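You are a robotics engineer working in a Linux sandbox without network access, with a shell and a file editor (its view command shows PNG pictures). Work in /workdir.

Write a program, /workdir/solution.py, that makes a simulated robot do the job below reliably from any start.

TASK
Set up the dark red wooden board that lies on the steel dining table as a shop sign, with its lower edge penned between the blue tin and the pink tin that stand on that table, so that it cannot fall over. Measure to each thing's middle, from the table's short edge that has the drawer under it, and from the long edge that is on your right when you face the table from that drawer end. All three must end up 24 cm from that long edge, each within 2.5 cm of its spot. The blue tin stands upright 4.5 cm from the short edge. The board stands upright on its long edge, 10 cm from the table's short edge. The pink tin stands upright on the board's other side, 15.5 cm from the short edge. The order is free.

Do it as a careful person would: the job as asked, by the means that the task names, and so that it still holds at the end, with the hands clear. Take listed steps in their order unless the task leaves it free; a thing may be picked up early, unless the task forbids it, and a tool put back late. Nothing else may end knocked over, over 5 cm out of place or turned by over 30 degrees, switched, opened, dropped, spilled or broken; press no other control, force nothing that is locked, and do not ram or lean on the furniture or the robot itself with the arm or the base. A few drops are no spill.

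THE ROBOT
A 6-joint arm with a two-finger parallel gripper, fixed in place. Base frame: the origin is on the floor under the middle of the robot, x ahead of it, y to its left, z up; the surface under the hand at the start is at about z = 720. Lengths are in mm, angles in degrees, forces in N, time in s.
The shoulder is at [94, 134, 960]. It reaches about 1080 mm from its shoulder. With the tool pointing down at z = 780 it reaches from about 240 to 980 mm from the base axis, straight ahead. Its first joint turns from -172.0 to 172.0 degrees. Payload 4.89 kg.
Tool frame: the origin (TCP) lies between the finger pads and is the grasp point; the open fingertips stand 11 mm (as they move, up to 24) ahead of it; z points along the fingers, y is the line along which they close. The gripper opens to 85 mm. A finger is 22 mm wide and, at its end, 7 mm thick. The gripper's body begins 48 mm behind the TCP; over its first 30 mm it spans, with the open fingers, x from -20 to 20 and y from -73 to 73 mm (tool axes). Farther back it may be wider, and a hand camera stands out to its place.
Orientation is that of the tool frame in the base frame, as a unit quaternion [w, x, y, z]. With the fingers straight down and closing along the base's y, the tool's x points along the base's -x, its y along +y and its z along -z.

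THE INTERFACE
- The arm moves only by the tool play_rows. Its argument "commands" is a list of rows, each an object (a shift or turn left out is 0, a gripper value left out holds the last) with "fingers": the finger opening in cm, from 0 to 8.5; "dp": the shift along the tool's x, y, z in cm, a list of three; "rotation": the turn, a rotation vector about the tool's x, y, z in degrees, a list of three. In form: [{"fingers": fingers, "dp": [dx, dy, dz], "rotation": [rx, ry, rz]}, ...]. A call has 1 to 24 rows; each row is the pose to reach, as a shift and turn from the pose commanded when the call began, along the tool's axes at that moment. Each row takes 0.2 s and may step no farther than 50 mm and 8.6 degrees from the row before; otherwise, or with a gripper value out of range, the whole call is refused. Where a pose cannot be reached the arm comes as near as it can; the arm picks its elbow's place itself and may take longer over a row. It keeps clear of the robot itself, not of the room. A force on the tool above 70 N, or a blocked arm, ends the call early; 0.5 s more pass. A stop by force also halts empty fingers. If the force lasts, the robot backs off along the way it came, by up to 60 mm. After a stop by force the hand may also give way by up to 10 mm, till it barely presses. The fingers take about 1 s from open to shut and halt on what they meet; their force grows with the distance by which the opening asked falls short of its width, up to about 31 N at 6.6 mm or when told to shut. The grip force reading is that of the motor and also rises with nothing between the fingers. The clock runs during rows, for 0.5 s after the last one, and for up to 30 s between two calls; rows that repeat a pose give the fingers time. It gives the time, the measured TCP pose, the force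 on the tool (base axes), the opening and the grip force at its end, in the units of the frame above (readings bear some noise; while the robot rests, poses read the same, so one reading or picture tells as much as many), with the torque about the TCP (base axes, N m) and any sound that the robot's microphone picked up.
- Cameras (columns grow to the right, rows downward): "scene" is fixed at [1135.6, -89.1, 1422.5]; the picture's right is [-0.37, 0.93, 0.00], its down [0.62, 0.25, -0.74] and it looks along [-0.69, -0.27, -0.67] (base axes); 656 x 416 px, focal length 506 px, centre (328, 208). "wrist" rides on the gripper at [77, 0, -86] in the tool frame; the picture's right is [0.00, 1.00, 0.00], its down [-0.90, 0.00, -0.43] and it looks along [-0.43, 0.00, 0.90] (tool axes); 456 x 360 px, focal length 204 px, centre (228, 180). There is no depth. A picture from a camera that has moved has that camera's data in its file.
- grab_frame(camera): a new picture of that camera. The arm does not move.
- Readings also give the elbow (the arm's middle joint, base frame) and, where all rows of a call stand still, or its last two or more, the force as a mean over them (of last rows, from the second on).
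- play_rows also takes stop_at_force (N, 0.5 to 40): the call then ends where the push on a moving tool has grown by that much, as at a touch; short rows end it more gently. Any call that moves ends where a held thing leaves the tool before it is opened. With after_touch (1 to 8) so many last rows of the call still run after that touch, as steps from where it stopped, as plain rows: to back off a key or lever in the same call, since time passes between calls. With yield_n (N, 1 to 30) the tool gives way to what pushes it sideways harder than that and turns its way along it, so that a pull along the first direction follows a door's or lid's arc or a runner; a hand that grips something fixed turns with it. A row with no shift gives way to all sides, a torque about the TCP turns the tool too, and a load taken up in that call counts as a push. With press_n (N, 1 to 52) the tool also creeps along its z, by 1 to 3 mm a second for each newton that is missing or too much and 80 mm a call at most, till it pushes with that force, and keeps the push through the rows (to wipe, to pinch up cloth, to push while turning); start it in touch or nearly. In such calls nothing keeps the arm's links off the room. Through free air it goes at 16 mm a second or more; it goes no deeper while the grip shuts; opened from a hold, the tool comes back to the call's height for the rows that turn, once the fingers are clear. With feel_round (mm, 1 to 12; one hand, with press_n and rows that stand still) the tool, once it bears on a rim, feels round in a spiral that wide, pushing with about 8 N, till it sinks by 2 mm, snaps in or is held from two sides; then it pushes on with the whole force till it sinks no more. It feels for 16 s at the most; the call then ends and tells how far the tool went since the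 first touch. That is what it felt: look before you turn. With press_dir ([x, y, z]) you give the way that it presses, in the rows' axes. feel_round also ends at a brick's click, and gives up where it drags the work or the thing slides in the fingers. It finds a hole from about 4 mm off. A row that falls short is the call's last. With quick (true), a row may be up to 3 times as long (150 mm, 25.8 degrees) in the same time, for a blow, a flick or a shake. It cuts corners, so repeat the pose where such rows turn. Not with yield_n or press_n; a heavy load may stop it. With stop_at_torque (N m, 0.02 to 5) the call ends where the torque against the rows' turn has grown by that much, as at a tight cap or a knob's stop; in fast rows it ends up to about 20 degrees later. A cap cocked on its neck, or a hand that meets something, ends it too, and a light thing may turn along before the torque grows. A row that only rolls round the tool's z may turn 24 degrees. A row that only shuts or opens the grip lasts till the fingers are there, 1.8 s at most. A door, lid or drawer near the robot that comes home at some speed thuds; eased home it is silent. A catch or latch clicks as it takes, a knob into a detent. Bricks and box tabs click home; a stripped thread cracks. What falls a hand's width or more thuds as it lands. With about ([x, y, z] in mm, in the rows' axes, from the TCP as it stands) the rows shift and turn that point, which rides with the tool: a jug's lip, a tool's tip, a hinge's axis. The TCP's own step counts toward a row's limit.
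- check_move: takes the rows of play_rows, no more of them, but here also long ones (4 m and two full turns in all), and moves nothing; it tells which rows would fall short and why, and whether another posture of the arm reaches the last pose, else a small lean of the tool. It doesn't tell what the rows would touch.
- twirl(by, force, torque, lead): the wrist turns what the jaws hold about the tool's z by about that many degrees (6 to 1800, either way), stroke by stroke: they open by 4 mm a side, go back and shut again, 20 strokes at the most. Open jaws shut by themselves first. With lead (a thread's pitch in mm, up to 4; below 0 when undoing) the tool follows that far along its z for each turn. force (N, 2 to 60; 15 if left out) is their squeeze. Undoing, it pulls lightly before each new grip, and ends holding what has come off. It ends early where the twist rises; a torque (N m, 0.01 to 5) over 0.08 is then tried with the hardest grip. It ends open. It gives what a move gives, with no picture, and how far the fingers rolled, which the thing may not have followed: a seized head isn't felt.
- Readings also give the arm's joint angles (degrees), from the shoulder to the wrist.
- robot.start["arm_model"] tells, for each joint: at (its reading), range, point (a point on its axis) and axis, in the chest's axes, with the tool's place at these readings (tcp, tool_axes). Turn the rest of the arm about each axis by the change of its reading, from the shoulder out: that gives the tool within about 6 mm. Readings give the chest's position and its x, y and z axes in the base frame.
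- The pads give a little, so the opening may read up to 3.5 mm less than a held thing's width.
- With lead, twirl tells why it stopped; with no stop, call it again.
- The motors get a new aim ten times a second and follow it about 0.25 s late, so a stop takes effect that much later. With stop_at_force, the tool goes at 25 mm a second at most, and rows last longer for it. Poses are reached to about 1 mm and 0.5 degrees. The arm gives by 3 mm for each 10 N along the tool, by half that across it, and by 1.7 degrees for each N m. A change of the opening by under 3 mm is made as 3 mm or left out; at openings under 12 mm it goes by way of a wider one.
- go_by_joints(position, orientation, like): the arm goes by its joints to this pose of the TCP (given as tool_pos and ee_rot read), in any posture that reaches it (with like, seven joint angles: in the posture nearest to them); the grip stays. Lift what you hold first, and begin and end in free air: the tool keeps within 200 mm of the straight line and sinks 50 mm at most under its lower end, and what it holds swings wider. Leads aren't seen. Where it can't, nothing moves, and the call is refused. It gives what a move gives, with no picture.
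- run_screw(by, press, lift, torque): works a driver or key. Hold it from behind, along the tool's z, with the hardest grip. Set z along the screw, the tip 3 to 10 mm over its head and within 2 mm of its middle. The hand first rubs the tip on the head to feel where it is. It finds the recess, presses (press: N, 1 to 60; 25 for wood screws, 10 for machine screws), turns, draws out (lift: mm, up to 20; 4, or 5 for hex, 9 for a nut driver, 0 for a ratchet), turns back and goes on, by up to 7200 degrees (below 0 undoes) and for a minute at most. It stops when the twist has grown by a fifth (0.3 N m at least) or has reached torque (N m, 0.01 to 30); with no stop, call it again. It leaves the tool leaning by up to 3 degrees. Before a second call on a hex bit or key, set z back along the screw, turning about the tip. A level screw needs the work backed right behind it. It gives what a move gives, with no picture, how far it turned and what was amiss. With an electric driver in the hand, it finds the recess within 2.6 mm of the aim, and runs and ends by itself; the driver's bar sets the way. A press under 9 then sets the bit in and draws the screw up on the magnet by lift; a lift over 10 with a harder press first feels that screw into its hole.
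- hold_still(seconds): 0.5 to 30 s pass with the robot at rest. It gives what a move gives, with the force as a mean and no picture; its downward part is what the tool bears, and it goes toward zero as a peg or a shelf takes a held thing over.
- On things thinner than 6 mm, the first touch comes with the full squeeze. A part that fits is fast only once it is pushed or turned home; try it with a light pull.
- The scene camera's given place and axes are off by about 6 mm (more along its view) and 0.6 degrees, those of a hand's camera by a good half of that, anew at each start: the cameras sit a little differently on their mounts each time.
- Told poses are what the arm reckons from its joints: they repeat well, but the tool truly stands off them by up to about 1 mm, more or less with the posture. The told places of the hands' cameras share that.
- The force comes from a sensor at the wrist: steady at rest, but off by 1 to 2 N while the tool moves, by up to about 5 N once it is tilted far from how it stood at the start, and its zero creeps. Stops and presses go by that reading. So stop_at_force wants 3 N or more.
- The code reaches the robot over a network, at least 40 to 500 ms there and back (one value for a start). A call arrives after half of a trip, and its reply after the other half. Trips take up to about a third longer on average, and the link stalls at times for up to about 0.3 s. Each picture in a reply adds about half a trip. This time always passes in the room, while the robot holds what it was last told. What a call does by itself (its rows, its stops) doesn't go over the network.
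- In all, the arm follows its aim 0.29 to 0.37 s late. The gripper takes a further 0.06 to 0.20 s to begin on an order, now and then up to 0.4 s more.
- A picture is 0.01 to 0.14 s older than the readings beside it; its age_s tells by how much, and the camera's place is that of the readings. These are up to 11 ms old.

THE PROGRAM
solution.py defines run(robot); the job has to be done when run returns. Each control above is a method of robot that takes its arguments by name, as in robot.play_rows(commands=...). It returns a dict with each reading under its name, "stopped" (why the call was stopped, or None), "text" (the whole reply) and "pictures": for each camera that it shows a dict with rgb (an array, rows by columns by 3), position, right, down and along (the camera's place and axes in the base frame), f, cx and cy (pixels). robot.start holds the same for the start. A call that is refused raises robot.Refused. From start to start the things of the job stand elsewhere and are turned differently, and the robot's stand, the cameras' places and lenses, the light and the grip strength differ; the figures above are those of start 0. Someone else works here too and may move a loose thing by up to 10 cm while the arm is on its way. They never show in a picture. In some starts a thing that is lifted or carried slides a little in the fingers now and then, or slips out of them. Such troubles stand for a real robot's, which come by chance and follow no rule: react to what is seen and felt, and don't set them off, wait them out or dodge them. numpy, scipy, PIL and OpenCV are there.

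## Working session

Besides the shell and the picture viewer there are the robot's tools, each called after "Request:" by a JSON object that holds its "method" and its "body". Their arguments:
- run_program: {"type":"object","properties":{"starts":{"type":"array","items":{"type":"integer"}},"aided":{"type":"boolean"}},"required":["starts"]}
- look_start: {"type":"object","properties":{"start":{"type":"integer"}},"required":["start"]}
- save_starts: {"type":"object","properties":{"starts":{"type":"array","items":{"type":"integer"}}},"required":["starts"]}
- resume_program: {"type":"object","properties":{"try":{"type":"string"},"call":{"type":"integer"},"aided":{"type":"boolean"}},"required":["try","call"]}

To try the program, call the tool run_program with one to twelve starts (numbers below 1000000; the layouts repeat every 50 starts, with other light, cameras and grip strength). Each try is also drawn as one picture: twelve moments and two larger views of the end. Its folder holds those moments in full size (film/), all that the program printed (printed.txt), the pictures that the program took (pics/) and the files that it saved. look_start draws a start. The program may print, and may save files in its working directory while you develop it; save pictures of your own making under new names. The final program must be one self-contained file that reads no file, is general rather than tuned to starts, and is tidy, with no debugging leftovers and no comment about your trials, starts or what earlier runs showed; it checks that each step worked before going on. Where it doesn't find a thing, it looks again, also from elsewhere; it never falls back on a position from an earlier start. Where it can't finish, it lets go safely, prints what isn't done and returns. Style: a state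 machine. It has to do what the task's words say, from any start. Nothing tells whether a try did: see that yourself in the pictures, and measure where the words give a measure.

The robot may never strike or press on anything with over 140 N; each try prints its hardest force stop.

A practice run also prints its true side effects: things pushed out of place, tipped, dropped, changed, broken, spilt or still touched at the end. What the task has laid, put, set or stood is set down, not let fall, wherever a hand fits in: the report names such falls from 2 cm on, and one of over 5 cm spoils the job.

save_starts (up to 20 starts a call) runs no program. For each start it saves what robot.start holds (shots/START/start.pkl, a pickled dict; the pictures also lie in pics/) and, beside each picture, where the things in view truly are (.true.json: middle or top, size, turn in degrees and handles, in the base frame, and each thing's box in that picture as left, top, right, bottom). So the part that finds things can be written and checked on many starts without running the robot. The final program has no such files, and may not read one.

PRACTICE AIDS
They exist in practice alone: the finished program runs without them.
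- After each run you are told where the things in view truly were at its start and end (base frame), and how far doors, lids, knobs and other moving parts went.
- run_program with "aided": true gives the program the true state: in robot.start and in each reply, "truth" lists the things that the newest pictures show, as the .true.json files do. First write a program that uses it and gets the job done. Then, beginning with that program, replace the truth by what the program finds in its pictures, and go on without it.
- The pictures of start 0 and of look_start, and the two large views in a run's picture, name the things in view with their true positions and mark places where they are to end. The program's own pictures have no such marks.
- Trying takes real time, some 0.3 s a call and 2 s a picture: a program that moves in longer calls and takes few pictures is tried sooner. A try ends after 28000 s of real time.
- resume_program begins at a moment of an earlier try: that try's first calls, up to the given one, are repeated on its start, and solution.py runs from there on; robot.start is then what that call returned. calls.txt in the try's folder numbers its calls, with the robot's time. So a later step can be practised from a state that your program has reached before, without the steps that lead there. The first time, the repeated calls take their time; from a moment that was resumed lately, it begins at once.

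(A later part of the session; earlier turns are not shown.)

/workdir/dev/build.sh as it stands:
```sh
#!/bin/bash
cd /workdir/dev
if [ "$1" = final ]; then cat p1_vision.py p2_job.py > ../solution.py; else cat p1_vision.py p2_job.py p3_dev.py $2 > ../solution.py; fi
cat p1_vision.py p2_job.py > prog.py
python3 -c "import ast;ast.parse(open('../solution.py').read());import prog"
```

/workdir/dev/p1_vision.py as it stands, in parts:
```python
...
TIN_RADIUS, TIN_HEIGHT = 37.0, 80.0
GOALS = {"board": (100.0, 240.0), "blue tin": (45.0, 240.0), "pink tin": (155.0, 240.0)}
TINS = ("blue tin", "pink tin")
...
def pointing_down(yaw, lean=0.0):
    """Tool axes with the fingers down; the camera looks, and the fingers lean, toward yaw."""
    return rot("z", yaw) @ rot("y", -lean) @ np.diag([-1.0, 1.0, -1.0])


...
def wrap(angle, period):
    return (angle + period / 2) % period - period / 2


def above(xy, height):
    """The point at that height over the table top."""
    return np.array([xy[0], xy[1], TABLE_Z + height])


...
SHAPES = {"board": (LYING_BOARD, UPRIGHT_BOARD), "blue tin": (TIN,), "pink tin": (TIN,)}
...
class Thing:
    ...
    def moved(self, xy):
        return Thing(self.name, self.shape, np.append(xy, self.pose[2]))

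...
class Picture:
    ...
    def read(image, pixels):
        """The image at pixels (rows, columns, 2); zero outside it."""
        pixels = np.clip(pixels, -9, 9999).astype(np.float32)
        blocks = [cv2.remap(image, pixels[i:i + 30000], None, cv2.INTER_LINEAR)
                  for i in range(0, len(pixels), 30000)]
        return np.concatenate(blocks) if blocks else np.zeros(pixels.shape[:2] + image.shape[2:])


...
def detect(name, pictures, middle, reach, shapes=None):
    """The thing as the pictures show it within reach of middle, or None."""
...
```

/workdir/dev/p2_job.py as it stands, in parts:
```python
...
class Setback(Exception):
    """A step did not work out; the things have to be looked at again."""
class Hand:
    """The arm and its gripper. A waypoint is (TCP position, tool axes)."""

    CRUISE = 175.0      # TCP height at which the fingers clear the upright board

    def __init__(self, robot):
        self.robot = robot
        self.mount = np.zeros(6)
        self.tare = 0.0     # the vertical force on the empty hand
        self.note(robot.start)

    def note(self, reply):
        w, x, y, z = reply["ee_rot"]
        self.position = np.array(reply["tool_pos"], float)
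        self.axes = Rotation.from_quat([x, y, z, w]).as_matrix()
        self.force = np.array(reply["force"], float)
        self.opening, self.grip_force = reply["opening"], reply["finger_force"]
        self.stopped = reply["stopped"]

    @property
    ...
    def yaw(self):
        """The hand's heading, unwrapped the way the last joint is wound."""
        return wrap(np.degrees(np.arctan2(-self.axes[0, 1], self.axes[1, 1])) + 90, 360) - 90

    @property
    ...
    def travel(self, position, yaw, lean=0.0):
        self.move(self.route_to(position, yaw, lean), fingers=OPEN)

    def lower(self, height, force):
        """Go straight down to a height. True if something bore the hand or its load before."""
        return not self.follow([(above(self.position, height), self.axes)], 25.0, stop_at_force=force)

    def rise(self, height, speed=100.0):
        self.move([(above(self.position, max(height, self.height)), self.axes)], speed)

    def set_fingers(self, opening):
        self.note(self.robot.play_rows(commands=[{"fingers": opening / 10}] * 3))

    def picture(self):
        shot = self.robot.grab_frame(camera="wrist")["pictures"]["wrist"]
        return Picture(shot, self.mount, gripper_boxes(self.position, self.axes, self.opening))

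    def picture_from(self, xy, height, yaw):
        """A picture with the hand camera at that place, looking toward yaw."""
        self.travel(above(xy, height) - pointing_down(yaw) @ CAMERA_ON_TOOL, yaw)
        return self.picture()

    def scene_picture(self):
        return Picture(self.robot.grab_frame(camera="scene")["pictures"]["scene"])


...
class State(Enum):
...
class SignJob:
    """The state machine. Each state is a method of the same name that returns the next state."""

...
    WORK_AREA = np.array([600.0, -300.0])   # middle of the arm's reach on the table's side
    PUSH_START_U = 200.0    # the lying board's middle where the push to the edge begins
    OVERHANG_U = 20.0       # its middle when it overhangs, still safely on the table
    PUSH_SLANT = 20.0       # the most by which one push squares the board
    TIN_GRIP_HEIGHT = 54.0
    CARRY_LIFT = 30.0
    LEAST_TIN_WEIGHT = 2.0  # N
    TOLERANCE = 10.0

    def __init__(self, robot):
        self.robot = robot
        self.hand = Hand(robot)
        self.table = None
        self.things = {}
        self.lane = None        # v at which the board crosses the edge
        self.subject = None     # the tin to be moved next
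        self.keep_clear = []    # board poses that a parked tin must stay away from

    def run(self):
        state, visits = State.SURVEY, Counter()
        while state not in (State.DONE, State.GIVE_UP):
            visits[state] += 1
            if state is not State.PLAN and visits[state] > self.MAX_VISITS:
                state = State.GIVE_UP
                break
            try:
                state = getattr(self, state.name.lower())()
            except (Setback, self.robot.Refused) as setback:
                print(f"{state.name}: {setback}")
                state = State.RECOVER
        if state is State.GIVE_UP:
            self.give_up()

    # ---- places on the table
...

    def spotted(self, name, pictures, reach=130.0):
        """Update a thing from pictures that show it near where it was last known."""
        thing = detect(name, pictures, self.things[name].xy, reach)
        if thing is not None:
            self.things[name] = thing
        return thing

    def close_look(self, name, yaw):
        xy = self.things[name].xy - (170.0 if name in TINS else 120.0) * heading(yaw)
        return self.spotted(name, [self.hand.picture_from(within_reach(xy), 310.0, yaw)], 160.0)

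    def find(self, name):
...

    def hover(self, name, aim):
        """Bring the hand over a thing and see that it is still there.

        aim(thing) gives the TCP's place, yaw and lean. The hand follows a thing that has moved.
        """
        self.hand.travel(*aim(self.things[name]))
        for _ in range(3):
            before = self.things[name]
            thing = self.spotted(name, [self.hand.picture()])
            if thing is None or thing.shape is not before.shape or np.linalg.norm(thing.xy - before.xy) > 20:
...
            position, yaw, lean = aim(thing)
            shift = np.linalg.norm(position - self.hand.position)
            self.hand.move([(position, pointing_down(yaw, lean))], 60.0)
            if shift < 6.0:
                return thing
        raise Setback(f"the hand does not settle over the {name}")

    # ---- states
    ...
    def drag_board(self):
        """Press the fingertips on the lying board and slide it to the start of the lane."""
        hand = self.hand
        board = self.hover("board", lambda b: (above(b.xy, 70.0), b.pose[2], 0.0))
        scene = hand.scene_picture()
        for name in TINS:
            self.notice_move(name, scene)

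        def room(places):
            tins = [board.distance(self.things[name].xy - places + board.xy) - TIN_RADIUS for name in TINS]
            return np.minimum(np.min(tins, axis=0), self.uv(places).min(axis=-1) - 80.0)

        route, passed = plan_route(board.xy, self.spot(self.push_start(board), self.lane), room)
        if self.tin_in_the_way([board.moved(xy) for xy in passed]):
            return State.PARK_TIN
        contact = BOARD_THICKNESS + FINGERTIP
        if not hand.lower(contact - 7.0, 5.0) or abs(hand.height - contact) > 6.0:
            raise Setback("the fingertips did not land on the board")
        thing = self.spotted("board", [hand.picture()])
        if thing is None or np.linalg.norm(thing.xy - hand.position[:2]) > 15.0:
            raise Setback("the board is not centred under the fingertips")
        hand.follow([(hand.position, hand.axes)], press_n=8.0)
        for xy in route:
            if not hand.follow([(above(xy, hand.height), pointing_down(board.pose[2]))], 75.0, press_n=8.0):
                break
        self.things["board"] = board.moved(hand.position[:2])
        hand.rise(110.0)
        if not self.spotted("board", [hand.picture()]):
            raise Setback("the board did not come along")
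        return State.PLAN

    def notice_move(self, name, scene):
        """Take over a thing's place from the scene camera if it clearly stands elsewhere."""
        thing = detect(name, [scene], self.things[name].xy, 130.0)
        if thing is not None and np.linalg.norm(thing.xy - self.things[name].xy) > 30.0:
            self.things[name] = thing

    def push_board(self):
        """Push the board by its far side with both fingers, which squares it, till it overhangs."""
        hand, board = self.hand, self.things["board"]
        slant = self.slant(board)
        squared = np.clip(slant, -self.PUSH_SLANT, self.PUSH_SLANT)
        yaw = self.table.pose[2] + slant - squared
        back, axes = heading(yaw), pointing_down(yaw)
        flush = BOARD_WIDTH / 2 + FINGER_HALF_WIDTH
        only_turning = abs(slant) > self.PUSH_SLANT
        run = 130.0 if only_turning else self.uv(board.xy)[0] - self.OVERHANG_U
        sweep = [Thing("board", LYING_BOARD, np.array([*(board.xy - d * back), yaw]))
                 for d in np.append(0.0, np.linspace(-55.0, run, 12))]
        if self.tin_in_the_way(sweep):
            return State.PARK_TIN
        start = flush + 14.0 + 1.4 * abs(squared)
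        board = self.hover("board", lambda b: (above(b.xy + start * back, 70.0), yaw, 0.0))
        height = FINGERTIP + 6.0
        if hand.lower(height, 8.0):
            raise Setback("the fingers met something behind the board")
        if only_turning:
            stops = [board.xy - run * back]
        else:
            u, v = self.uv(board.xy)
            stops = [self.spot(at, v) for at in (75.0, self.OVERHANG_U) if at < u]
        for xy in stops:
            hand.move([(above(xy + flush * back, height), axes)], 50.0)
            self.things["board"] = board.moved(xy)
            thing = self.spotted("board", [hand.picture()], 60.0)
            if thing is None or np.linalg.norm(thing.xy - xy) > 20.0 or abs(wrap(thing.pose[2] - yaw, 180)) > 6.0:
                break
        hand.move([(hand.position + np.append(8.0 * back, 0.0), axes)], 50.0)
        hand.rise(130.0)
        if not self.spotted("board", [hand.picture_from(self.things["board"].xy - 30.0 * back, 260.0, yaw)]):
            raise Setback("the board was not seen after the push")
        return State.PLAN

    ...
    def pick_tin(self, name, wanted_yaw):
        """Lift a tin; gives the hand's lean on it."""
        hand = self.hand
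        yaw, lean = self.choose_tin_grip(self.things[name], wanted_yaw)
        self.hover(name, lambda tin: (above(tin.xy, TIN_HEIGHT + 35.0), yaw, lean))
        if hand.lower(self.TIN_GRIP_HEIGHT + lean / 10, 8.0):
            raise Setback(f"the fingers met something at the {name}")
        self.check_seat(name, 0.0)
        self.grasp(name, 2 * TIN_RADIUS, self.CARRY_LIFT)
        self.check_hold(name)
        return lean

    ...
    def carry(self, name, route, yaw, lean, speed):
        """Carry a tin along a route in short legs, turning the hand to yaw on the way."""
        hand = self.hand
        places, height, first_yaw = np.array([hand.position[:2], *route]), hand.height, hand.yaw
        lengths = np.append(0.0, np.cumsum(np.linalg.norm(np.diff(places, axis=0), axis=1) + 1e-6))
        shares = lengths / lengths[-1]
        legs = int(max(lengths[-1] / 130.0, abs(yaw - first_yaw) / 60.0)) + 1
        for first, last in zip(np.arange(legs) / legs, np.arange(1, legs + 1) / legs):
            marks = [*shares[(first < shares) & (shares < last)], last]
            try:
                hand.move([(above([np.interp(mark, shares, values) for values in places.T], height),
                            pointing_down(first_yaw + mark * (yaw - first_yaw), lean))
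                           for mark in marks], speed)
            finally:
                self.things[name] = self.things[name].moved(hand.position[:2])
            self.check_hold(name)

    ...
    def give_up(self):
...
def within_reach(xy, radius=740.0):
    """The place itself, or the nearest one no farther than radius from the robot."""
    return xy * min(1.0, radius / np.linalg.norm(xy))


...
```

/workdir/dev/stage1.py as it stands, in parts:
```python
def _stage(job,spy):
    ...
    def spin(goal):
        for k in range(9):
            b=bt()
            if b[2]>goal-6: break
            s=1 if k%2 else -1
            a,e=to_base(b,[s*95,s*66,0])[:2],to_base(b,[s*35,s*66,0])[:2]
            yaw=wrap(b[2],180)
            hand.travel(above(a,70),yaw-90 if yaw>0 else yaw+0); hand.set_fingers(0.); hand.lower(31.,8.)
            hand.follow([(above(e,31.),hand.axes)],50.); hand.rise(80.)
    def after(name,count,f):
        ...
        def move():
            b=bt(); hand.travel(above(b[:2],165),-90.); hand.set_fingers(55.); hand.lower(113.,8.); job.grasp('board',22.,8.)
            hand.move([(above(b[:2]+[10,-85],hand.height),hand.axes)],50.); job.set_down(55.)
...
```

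```bash
cd /workdir/dev && python3 - <<'E'
s=open('p2_job.py').read()
def rep(old,new):
    global s
    assert s.count(old)==1,(s.count(old),old)
    s=s.replace(old,new)
rep('''        self.stopped = reply["stopped"]
''','''        self.joints, self.stopped = reply["joint angles"], reply["stopped"]
''')
rep('''        return wrap(np.degrees(np.arctan2(-self.axes[0, 1], self.axes[1, 1])) + 90, 360) - 90
''','''        winding = self.joints[0] - self.joints[-1]
        return winding + wrap(np.degrees(np.arctan2(-self.axes[0, 1], self.axes[1, 1])) - winding, 360)
''')
rep('''    CRUISE = 175.0      # TCP height at which the fingers clear the upright board
''','''    CRUISE = 175.0      # TCP height at which the fingers clear the upright board
    HOVER = 115.0       # and at which they clear a tin
''')
rep('''    def spotted(self, name, pictures, reach=130.0):
        """Update a thing from pictures that show it near where it was last known."""
        thing = detect(name, pictures, self.things[name].xy, reach)
''','''    def spotted(self, name, picture, reach=130.0, shapes=None):
        """Update a thing from a picture that shows it near where, and as, it was last known."""
        known = self.things[name]
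        thing = detect(name, [picture], known.xy, reach, shapes or [known.shape])
''')
rep('''        return self.spotted(name, [self.hand.picture_from(within_reach(xy), 310.0, yaw)], 160.0)
''','''        return self.spotted(name, self.hand.picture_from(within_reach(xy), 310.0, yaw), 160.0, SHAPES[name])
''')
rep('''        aim(thing) gives the TCP's place, yaw and lean. The hand follows a thing that has moved.
        """
        self.hand.travel(*aim(self.things[name]))
        for _ in range(3):
            before = self.things[name]
            thing = self.spotted(name, [self.hand.picture()])
            if thing is None or thing.shape is not before.shape or np.linalg.norm(thing.xy - before.xy) > 20:
                raise Setback(f"the {name} is not seen where it was")
            position, yaw, lean = aim(thing)
            shift = np.linalg.norm(position - self.hand.position)
            self.hand.move([(position, pointing_down(yaw, lean))], 60.0)
            if shift < 6.0:
                return thing
        raise Setback(f"the hand does not settle over the {name}")
''','''        The TCP ends at an offset from the thing's middle; gives the thing as seen from there.
        """
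        hand = self.hand
        hand.travel(above(self.things[name].xy + offset, Hand.HOVER), yaw, lean)
        for _ in range(3):
            before = self.things[name]
            thing = self.spotted(name, hand.picture())
            shift = np.inf if thing is None else np.linalg.norm(thing.xy - before.xy)
            if shift > 20.0 or abs(wrap(thing.pose[2] - before.pose[2], 180)) > 8.0:
                raise Setback(f"the {name} is not seen where it was")
            hand.move([(above(thing.xy + offset, Hand.HOVER), pointing_down(yaw, lean))], 60.0)
            if shift < 6.0:
                return thing
        raise Setback(f"the hand does not settle over the {name}")

    def watch_others(self, name):
        """See from the scene camera that no other thing has been moved meanwhile.

        The arm can hide or mimic a thing in that picture, so a sighting is acted on only once.
        """
        scene = self.hand.scene_picture()
        for other in set(GOALS) - {name}:
            known = self.things[other].xy
            thing = detect(other, [scene], known, 130.0)
            if thing and all(np.linalg.norm(thing.xy - xy) > 30.0 for xy in (known, *self.sightings)):
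                self.sightings.append(thing.xy)
                raise Setback(f"the {other} seems to have been moved")
''')
rep("    def hover(self, name, aim):","    def hover(self, name, yaw, lean=0.0, offset=0.0):")
rep('''        self.keep_clear = []    # board poses that a parked tin must stay away from
''','''        self.keep_clear = []    # board poses that a parked tin must stay away from
        self.sightings = []     # places at which the scene camera has reported a moved thing
''')
rep('''        hand = self.hand
        board = self.hover("board", lambda b: (above(b.xy, 70.0), b.pose[2], 0.0))
        scene = hand.scene_picture()
        for name in TINS:
            self.notice_move(name, scene)
''','''        hand, yaw = self.hand, wrap(self.things["board"].pose[2], 90)
        board = self.hover("board", yaw)
        self.watch_others("board")
''')
rep('''        thing = self.spotted("board", [hand.picture()])
        if thing is None or np.linalg.norm(thing.xy - hand''','''        thing = self.spotted("board", hand.picture())
        if thing is None or np.linalg.norm(thing.xy - hand''')
rep("pointing_down(board.pose[2]))], 75.0","pointing_down(yaw))], 75.0")
rep('''        hand.rise(110.0)
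        if not self.spotted("board", [hand.picture()]):''','''        hand.rise(Hand.HOVER)
        if not self.spotted("board", hand.picture()):''')
a=s.index("    def notice_move("); b=s.index("    def push_board(")
s=s[:a]+s[b:]
rep('''        start = flush + 14.0 + 1.4 * abs(squared)
        board = self.hover("board", lambda b: (above(b.xy + start * back, 70.0), yaw, 0.0))
''','''        board = self.hover("board", yaw, offset=(flush + 14.0 + 1.4 * abs(squared)) * back)
''')
rep('self.spotted("board", [hand.picture()], 60.0)','self.spotted("board", hand.picture(), 60.0)')
rep('[hand.picture_from(self.things["board"].xy - 30.0 * back, 260.0, yaw)]','hand.picture_from(self.things["board"].xy - 30.0 * back, 260.0, yaw)')
rep("self.hover(name, lambda tin: (above(tin.xy, TIN_HEIGHT + 35.0), yaw, lean))","self.hover(name, yaw, lean)")
rep('''            marks = [*shares[(first < shares) & (shares < last)], last]
''','''            marks = [*shares[(first < shares) & (shares < last)], last]
            self.watch_others(name)
''')
rep('''        state, visits = State.SURVEY, Counter()
        while state not in (State.DONE, State.GIVE_UP):
            visits[state] += 1
            if state is not State.PLAN and visits[state] > self.MAX_VISITS:
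                state = State.GIVE_UP
                break
            try:
                state = getattr(self, state.name.lower())()
            except (Setback, self.robot.Refused) as setback:
                print(f"{state.name}: {setback}")
                state = State.RECOVER
        if state is State.GIVE_UP:
            self.give_up()
''','''        state, visits, setbacks_in_a_row = State.SURVEY, Counter(), 0
        while state not in (State.DONE, State.GIVE_UP):
            visits[state] += state is not State.PLAN
            try:
                state, setbacks_in_a_row = getattr(self, state.name.lower())(), 0
            except (Setback, self.robot.Refused) as setback:
                print(f"{state.name}: {setback}")
                state, setbacks_in_a_row = State.RECOVER, setbacks_in_a_row + 1
            if visits[state] >= self.MAX_VISITS or setbacks_in_a_row > self.MAX_SETBACKS:
                state = State.GIVE_UP
        if state is State.GIVE_UP:
            self.give_up()
''')
rep('''    MAX_VISITS = 25         # per working state
''','''    MAX_VISITS = 25         # per working state
    MAX_SETBACKS = 4        # in a row
''')
open('p2_job.py','w').write(s)
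s=open('stage1.py').read()
s=s.replace("hand.travel(above(a,70),yaw-90 if yaw>0 else yaw+0); hand.set_fingers(0.); hand.lower(31.,8.)","hand.travel(above(a,125),wrap(yaw,90)); hand.set_fingers(0.); hand.lower(31.,8.)").replace("hand.rise(80.)","hand.rise(125.)")
s=s.replace("s=1 if k%2 else -1","s=1 if b[1]>-350 else -1; s=-s if b[2]<30 and k%2 else s")
open('stage1.py','w').write(s)
E
./build.sh dev stage1.py
```

```text
(no output)
```

Request:
{"method": "run_program", "body": {"starts": [10,6,13,22,23,24,27,29,66,61], "aided": true}}

```text
start 10: the program crashed; ended at 56 s after 19 calls; force stops 0; side effects: altar tablet is still touched; picture: runs/013_start10/film.png
truly, at the start (base frame, mm): sardines tin middle [681.0, -622.0, 760.0], turned 98.0 degrees; dining table end top [380.0, -470.0, 720.0], turned -90.0 degrees; altar tablet middle [697.0, -350.0, 731.0], turned -90.0 degrees; lychees tin middle [736.0, -70.0, 760.0], turned -24.0 degrees; used rice bowl middle [460.0, -130.0, 747.0], turned -90.0 degrees
truly, at the end (base frame, mm): sardines tin middle [681.0, -622.0, 760.0], turned 98.0 degrees; dining table end top [380.0, -470.0, 720.0], turned -90.0 degrees; altar tablet middle [699.0, -296.0, 731.0], turned -56.0 degrees; lychees tin middle [736.0, -70.0, 760.0], turned -24.0 degrees; used rice bowl middle [460.0, -130.0, 747.0], turned -90.0 degrees; table cloth rag middle [1032.0, -351.0, 721.0], its own corners [[917.0, -267.0, 721.0], [945.0, -462.0, 721.0], [1142.0, -434.0, 721.0], [1114.0, -239.0, 721.0]], 100% lying open; chopstick middle [1030.0, -380.0, 725.0], turned -90.0 degrees; chopstick middle [1030.0, -415.0, 731.0], turned -90.0 degrees; chopstick middle [1030.0, -505.0, 723.0], turned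 0.0 degrees; chopstick middle [1030.0, -519.0, 723.0], turned 0.0 degrees; used rice bowl middle [1030.0, -590.0, 747.0], turned -90.0 degrees
Traceback (most recent call last):
  File "solution.py", line 1113, in run
    if '_stage' in globals(): _stage(job,spy)
                              ~~~~~~^^^^^^^^^
  File "solution.py", line 1159, in _stage
    spin(80); forget()
    ~~~~^^^^
  File "solution.py", line 1144, in spin
    hand.follow([(above(e,31.),hand.axes)],50.); hand.rise(125.)
    ~~~~~~~~~~~^^^^^^^^^^^^^^^^^^^^^^^^^^^^^^^^
  File "solution.py", line 490, in follow
    raise Setback("the arm fell short of its aim")
<run_path>.Setback: the arm fell short of its aim

start 6: the program ran to its end; ended at 387 s after 201 calls; force stops 0; side effects: none; picture: runs/013_start6/film.png
truly, at the start (base frame, mm): sardines tin middle [694.0, -509.0, 760.0], turned -167.0 degrees; dining table end top [380.0, -470.0, 720.0], turned -90.0 degrees; altar tablet middle [697.0, -350.0, 731.0], turned -90.0 degrees; lychees tin middle [722.0, -58.0, 760.0], turned 111.0 degrees; used rice bowl middle [460.0, -130.0, 747.0], turned -90.0 degrees
truly, at the end (base frame, mm): sardines tin middle [322.0, -471.0, 760.0], turned 163.0 degrees; dining table end top [380.0, -470.0, 720.0], turned -90.0 degrees; altar tablet middle [381.0, -471.0, 782.0], turned -90.0 degrees; lychees tin middle [445.0, -471.0, 760.0], turned 111.0 degrees; table drawer middle [442.0, -350.0, 623.0], slid to 0.0 (shut 0.0, open 255.0); used rice bowl middle [460.0, -130.0, 747.0], turned -90.0 degrees
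truly, parts that move: table drawer slides from 0 (shut) to 255 (open) mm: 0 at the start, 0 to 0 on the way, 0 at the end
staged bo[452, -470, 731]-90/90 bl[323, -471, 760]-167/0 pi[722, -58, 760]111/0 t 162.9
PLACE_TIN: the board seems to have been moved
PLACE_TIN: the board seems to have been moved
The board stands between the two tins.
survey@0 drag_board@22 push_board@45 raise_board@69 place_tin@97 place_tin@163 recover@181 push_board@202 park_tin@202 push_board@232 raise_board@257 place_tin@285 place_tin@326 recover@359 inspect@378
table [ 281.3 -710.7    0.1] mount [ 0.5  4.7  1.2 -0.1  0.2  0.2] lane 240.0

start 13: the program ran to its end; ended at 388 s after 196 calls; force stops 0; side effects: none; picture: runs/013_start13/film.png
truly, at the start (base frame, mm): sardines tin middle [700.0, -550.0, 760.0], turned -90.0 degrees; dining table end top [380.0, -420.0, 720.0], turned -90.0 degrees; altar tablet middle [697.0, -300.0, 731.0], turned -90.0 degrees; lychees tin middle [746.0, -128.0, 760.0], turned -17.0 degrees; table drawer middle [441.0, -300.0, 623.0], slid to 0.0 (shut 0.0, open 255.0)
truly, at the end (base frame, mm): sardines tin middle [324.0, -419.0, 760.0], turned -89.0 degrees; dining table end top [380.0, -420.0, 720.0], turned -90.0 degrees; altar tablet middle [381.0, -418.0, 782.0], turned -90.0 degrees; lychees tin middle [441.0, -420.0, 760.0], turned -11.0 degrees; table drawer middle [441.0, -300.0, 623.0], slid to 0.0 (shut 0.0, open 255.0); used rice bowl middle [460.0, -80.0, 747.0], turned -90.0 degrees
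truly, parts that move: table drawer slides from 0 (shut) to 255 (open) mm: 0 at the start, 0 to 0 on the way, 0 at the end
staged bo[391, -504, 782]-90/0 bl[700, -550, 760]-90/0 pi[746, -128, 760]-17/0 t 122.3
PLACE_TIN: the blue tin is not seen where it was
PLACE_TIN: the board seems to have been moved
PLACE_TIN: the board seems to have been moved
PLACE_TIN: the board seems to have been moved
The board stands between the two tins.
survey@0 drag_board@23 push_board@46 raise_board@71 place_tin@122 recover@127 shift_board@143 place_tin@169 recover@185 place_tin@205 place_tin@258 recover@275 place_tin@296 recover@320 place_tin@339 inspect@379
table [ 279.8 -659.4   -0.1] mount [-0.7  0.5 -3.1  0.3 -0.2  0.1] lane 240.0

start 22: the program ran to its end; ended at 257 s after 149 calls; force stops 0; side effects: none; picture: runs/013_start22/film.png
truly, at the start (base frame, mm): sardines tin middle [723.0, -554.0, 760.0], turned 101.0 degrees; dining table end top [380.0, -470.0, 720.0], turned -90.0 degrees; altar tablet middle [697.0, -350.0, 731.0], turned -90.0 degrees; lychees tin middle [740.0, -79.0, 760.0], turned 10.0 degrees; used rice bowl middle [460.0, -130.0, 747.0], turned -90.0 degrees; table drawer middle [442.0, -350.0, 623.0], slid to 0.0 (shut 0.0, open 255.0)
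truly, at the end (base frame, mm): sardines tin middle [324.0, -471.0, 760.0], turned 101.0 degrees; dining table end top [380.0, -470.0, 720.0], turned -90.0 degrees; altar tablet middle [380.0, -471.0, 782.0], turned -90.0 degrees; lychees tin middle [444.0, -471.0, 760.0], turned 10.0 degrees; table drawer middle [442.0, -350.0, 623.0], slid to 0.0 (shut 0.0, open 255.0); used rice bowl middle [460.0, -130.0, 747.0], turned -90.0 degrees
truly, parts that move: table drawer slides from 0 (shut) to 255 (open) mm: 0 at the start, 0 to 0 on the way, 0 at the end
PLACE_TIN: the board seems to have been moved
PLACE_TIN: the board seems to have been moved
PLACE_TIN: the board seems to have been moved
The board stands between the two tins.
survey@0 drag_board@21 push_board@42 raise_board@64 place_tin@90 recover@104 place_tin@122 place_tin@170 recover@193 place_tin@211 recover@232 inspect@250
table [ 279.6 -710.7   -0. ] mount [-3.4 -0.1  5.3 -0.1 -0.   0.3] lane 240.0

start 23: the program ran to its end; ended at 375 s after 204 calls; force stops 0; side effects: none; picture: runs/013_start23/film.png
truly, at the start (base frame, mm): sardines tin middle [704.0, -510.0, 760.0], turned -168.0 degrees; dining table end top [380.0, -420.0, 720.0], turned -90.0 degrees; altar tablet middle [697.0, -300.0, 731.0], turned -90.0 degrees; lychees tin middle [742.0, -26.0, 760.0], turned -157.0 degrees; used rice bowl middle [460.0, -80.0, 747.0], turned -90.0 degrees; table drawer middle [442.0, -300.0, 623.0], slid to 0.0 (shut 0.0, open 255.0)
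truly, at the end (base frame, mm): sardines tin middle [322.0, -420.0, 760.0], turned -162.0 degrees; dining table end top [380.0, -420.0, 720.0], turned -90.0 degrees; altar tablet middle [380.0, -419.0, 782.0], turned -90.0 degrees; lychees tin middle [436.0, -420.0, 760.0], turned -157.0 degrees; table drawer middle [442.0, -300.0, 623.0], slid to 0.0 (shut 0.0, open 255.0); used rice bowl middle [460.0, -80.0, 747.0], turned -90.0 degrees
truly, parts that move: table drawer slides from 0 (shut) to 255 (open) mm: 0 at the start, 0 to 0 on the way, 0 at the end
PLACE_TIN: the pink tin seems to have been moved
PLACE_TIN: the blue tin has slipped
PLACE_TIN: the board seems to have been moved
PLACE_TIN: the board seems to have been moved
PLACE_TIN: the blue tin has slipped
The board stands between the two tins.
survey@0 drag_board@22 push_board@45 raise_board@68 place_tin@96 recover@110 place_tin@130 recover@149 place_tin@166 recover@185 place_tin@204 recover@223 place_tin@242 recover@261 place_tin@278 place_tin@320 inspect@367
table [ 279.2 -658.8   -0.1] mount [-1.9  7.1 -1.5 -0.2  0.1 -0.2] lane 240.0

start 24: the program ran to its end; ended at 437 s after 208 calls; force stops 0; side effects: none; picture: runs/013_start24/film.png
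truly, at the start (base frame, mm): sardines tin middle [700.0, -650.0, 760.0], turned -90.0 degrees; dining table end top [380.0, -520.0, 720.0], turned -90.0 degrees; altar tablet middle [697.0, -400.0, 731.0], turned -90.0 degrees; lychees tin middle [723.0, -220.0, 760.0], turned 139.0 degrees; used rice bowl middle [460.0, -180.0, 747.0], turned -90.0 degrees; table drawer middle [442.0, -400.0, 623.0], slid to 0.0 (shut 0.0, open 255.0)
truly, at the end (base frame, mm): sardines tin middle [323.0, -520.0, 760.0], turned -90.0 degrees; dining table end top [380.0, -520.0, 720.0], turned -90.0 degrees; altar tablet middle [380.0, -520.0, 782.0], turned -90.0 degrees; lychees tin middle [439.0, -521.0, 760.0], turned 142.0 degrees; table drawer middle [442.0, -400.0, 623.0], slid to 0.0 (shut 0.0, open 255.0); used rice bowl middle [460.0, -180.0, 747.0], turned -90.0 degrees
truly, parts that move: table drawer slides from 0 (shut) to 255 (open) mm: 0 at the start, 0 to 0 on the way, 0 at the end
PLACE_TIN: the pink tin is not seen where it was
PLACE_TIN: the pink tin has slipped
PLACE_TIN: the board seems to have been moved
PLACE_TIN: the board seems to have been moved
PLACE_TIN: the board seems to have been moved
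The board stands between the two tins.
survey@0 drag_board@26 push_board@52 raise_board@79 place_tin@110 place_tin@174 recover@181 place_tin@201 recover@224 place_tin@245 recover@267 place_tin@291 recover@309 place_tin@333 recover@361 place_tin@384 inspect@426
table [ 277.6 -760.    -0.4] mount [-0.7  1.   1.3  0.5  0.   0. ] lane 240.0

start 27: the program ran to its end; ended at 353 s after 202 calls; force stops 0; side effects: none; picture: runs/013_start27/film.png
truly, at the start (base frame, mm): sardines tin middle [702.0, -589.0, 760.0], turned -173.0 degrees; dining table end top [380.0, -470.0, 720.0], turned -90.0 degrees; altar tablet middle [697.0, -350.0, 731.0], turned -90.0 degrees; lychees tin middle [740.0, -136.0, 760.0], turned -69.0 degrees; used rice bowl middle [460.0, -130.0, 747.0], turned -90.0 degrees; table drawer middle [442.0, -350.0, 623.0], slid to 0.0 (shut 0.0, open 255.0)
truly, at the end (base frame, mm): sardines tin middle [323.0, -470.0, 760.0], turned -172.0 degrees; dining table end top [380.0, -470.0, 720.0], turned -90.0 degrees; altar tablet middle [379.0, -471.0, 782.0], turned -90.0 degrees; lychees tin middle [437.0, -471.0, 760.0], turned -69.0 degrees; table drawer middle [442.0, -350.0, 623.0], slid to 0.0 (shut 0.0, open 255.0); used rice bowl middle [460.0, -130.0, 747.0], turned -90.0 degrees
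truly, parts that move: table drawer slides from 0 (shut) to 255 (open) mm: 0 at the start, 0 to 0 on the way, 0 at the end
PLACE_TIN: the blue tin is not seen where it was
PLACE_TIN: the board seems to have been moved
PLACE_TIN: the board seems to have been moved
PLACE_TIN: the board seems to have been moved
The board stands between the two tins.
survey@0 drag_board@23 push_board@45 raise_board@69 place_tin@97 recover@101 place_tin@117 place_tin@171 recover@193 place_tin@214 recover@238 inspect@258 place_tin@266 recover@282 inspect@302 place_tin@310 inspect@344
table [ 278.1 -710.1   -0.1] mount [  1.    1.8 -10.8   0.1   0.3   0.3] lane 240.0

start 29: the program ran to its end; ended at 344 s after 203 calls; force stops 0; side effects: none; picture: runs/013_start29/film.png
truly, at the start (base frame, mm): sardines tin middle [668.0, -497.0, 760.0], turned -82.0 degrees; dining table end top [380.0, -420.0, 720.0], turned -90.0 degrees; altar tablet middle [697.0, -300.0, 731.0], turned -90.0 degrees; lychees tin middle [725.0, -106.0, 760.0], turned 59.0 degrees; used rice bowl middle [460.0, -80.0, 747.0], turned -90.0 degrees; table drawer middle [442.0, -300.0, 623.0], slid to 0.0 (shut 0.0, open 255.0)
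truly, at the end (base frame, mm): sardines tin middle [324.0, -419.0, 760.0], turned -81.0 degrees; dining table end top [380.0, -420.0, 720.0], turned -90.0 degrees; altar tablet middle [380.0, -418.0, 782.0], turned -90.0 degrees; lychees tin middle [436.0, -420.0, 760.0], turned 66.0 degrees; table drawer middle [442.0, -300.0, 623.0], slid to 0.0 (shut 0.0, open 255.0); used rice bowl middle [460.0, -80.0, 747.0], turned -90.0 degrees
truly, parts that move: table drawer slides from 0 (shut) to 255 (open) mm: 0 at the start, 0 to 0 on the way, 0 at the end
PLACE_TIN: the blue tin has slipped
PLACE_TIN: the pink tin has slipped
PLACE_TIN: the board seems to have been moved
PLACE_TIN: the board seems to have been moved
PLACE_TIN: the board seems to have been moved
The board stands between the two tins.
survey@0 drag_board@21 push_board@42 raise_board@63 place_tin@90 recover@104 place_tin@119 place_tin@163 recover@185 place_tin@201 recover@216 place_tin@234 recover@252 place_tin@270 recover@288 place_tin@306 inspect@336
table [ 278.5 -659.4   -0.3] mount [-0.1  0.8  5.1 -0.  -0.   0.3] lane 240.0

start 66: the program ran to its end; ended at 199 s after 110 calls; force stops 0; side effects: none; picture: runs/013_start66/film.png
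truly, at the start (base frame, mm): sardines tin middle [817.0, -457.0, 760.0], turned 101.0 degrees; dining table end top [480.0, -270.0, 720.0], turned -90.0 degrees; altar tablet middle [797.0, -150.0, 731.0], turned -90.0 degrees; lychees tin middle [862.0, 113.0, 760.0], turned 149.0 degrees; used rice bowl middle [560.0, 70.0, 747.0], turned -90.0 degrees
truly, at the end (base frame, mm): sardines tin middle [422.0, -270.0, 760.0], turned 100.0 degrees; dining table end top [480.0, -270.0, 720.0], turned -90.0 degrees; altar tablet middle [479.0, -269.0, 782.0], turned -90.0 degrees; lychees tin middle [536.0, -270.0, 760.0], turned 119.0 degrees; table drawer middle [542.0, -150.0, 623.0], slid to 0.0 (shut 0.0, open 255.0); used rice bowl middle [560.0, 70.0, 747.0], turned -90.0 degrees
truly, parts that move: table drawer slides from 0 (shut) to 255 (open) mm: 0 at the start, 0 to 0 on the way, 0 at the end
The board stands between the two tins.
survey@0 drag_board@23 push_board@45 raise_board@68 place_tin@96 place_tin@144 inspect@190
table [ 379.2 -510.4    0.1] mount [ -1.1   5.8 -11.4  -0.    0.1   0.2] lane 240.0

start 61: the program ran to its end; ended at 428 s after 231 calls; force stops 0; side effects: none; picture: runs/013_start61/film.png
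truly, at the start (base frame, mm): sardines tin middle [782.0, -608.0, 760.0], turned 101.0 degrees; dining table end top [430.0, -470.0, 720.0], turned -90.0 degrees; altar tablet middle [747.0, -350.0, 731.0], turned -90.0 degrees; lychees tin middle [802.0, -196.0, 760.0], turned 116.0 degrees; table drawer middle [491.0, -350.0, 623.0], slid to 0.0 (shut 0.0, open 255.0); used rice bowl middle [510.0, -130.0, 747.0], turned -90.0 degrees
truly, at the end (base frame, mm): sardines tin middle [372.0, -471.0, 760.0], turned 99.0 degrees; dining table end top [430.0, -470.0, 720.0], turned -90.0 degrees; altar tablet middle [429.0, -470.0, 782.0], turned -90.0 degrees; lychees tin middle [486.0, -471.0, 760.0], turned 133.0 degrees; table drawer middle [491.0, -350.0, 623.0], slid to 0.0 (shut 0.0, open 255.0); used rice bowl middle [510.0, -130.0, 747.0], turned -90.0 degrees
truly, parts that move: table drawer slides from 0 (shut) to 255 (open) mm: 0 at the start, 0 to 0 on the way, 0 at the end
PLACE_TIN: the board seems to have been moved
PLACE_TIN: the board seems to have been moved
PLACE_TIN: the board seems to have been moved
PLACE_TIN: the pink tin has slipped
PLACE_TIN: the board seems to have been moved
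The board stands between the two tins.
survey@0 drag_board@25 push_board@50 raise_board@76 place_tin@106 recover@126 place_tin@148 recover@168 place_tin@190 recover@218 place_tin@239 place_tin@288 recover@311 place_tin@330 recover@348 place_tin@371 inspect@418
table [ 330.2 -710.1    0.1] mount [-0.4  3.3  1.3 -0.2  0.  -0.3] lane 240.0
```

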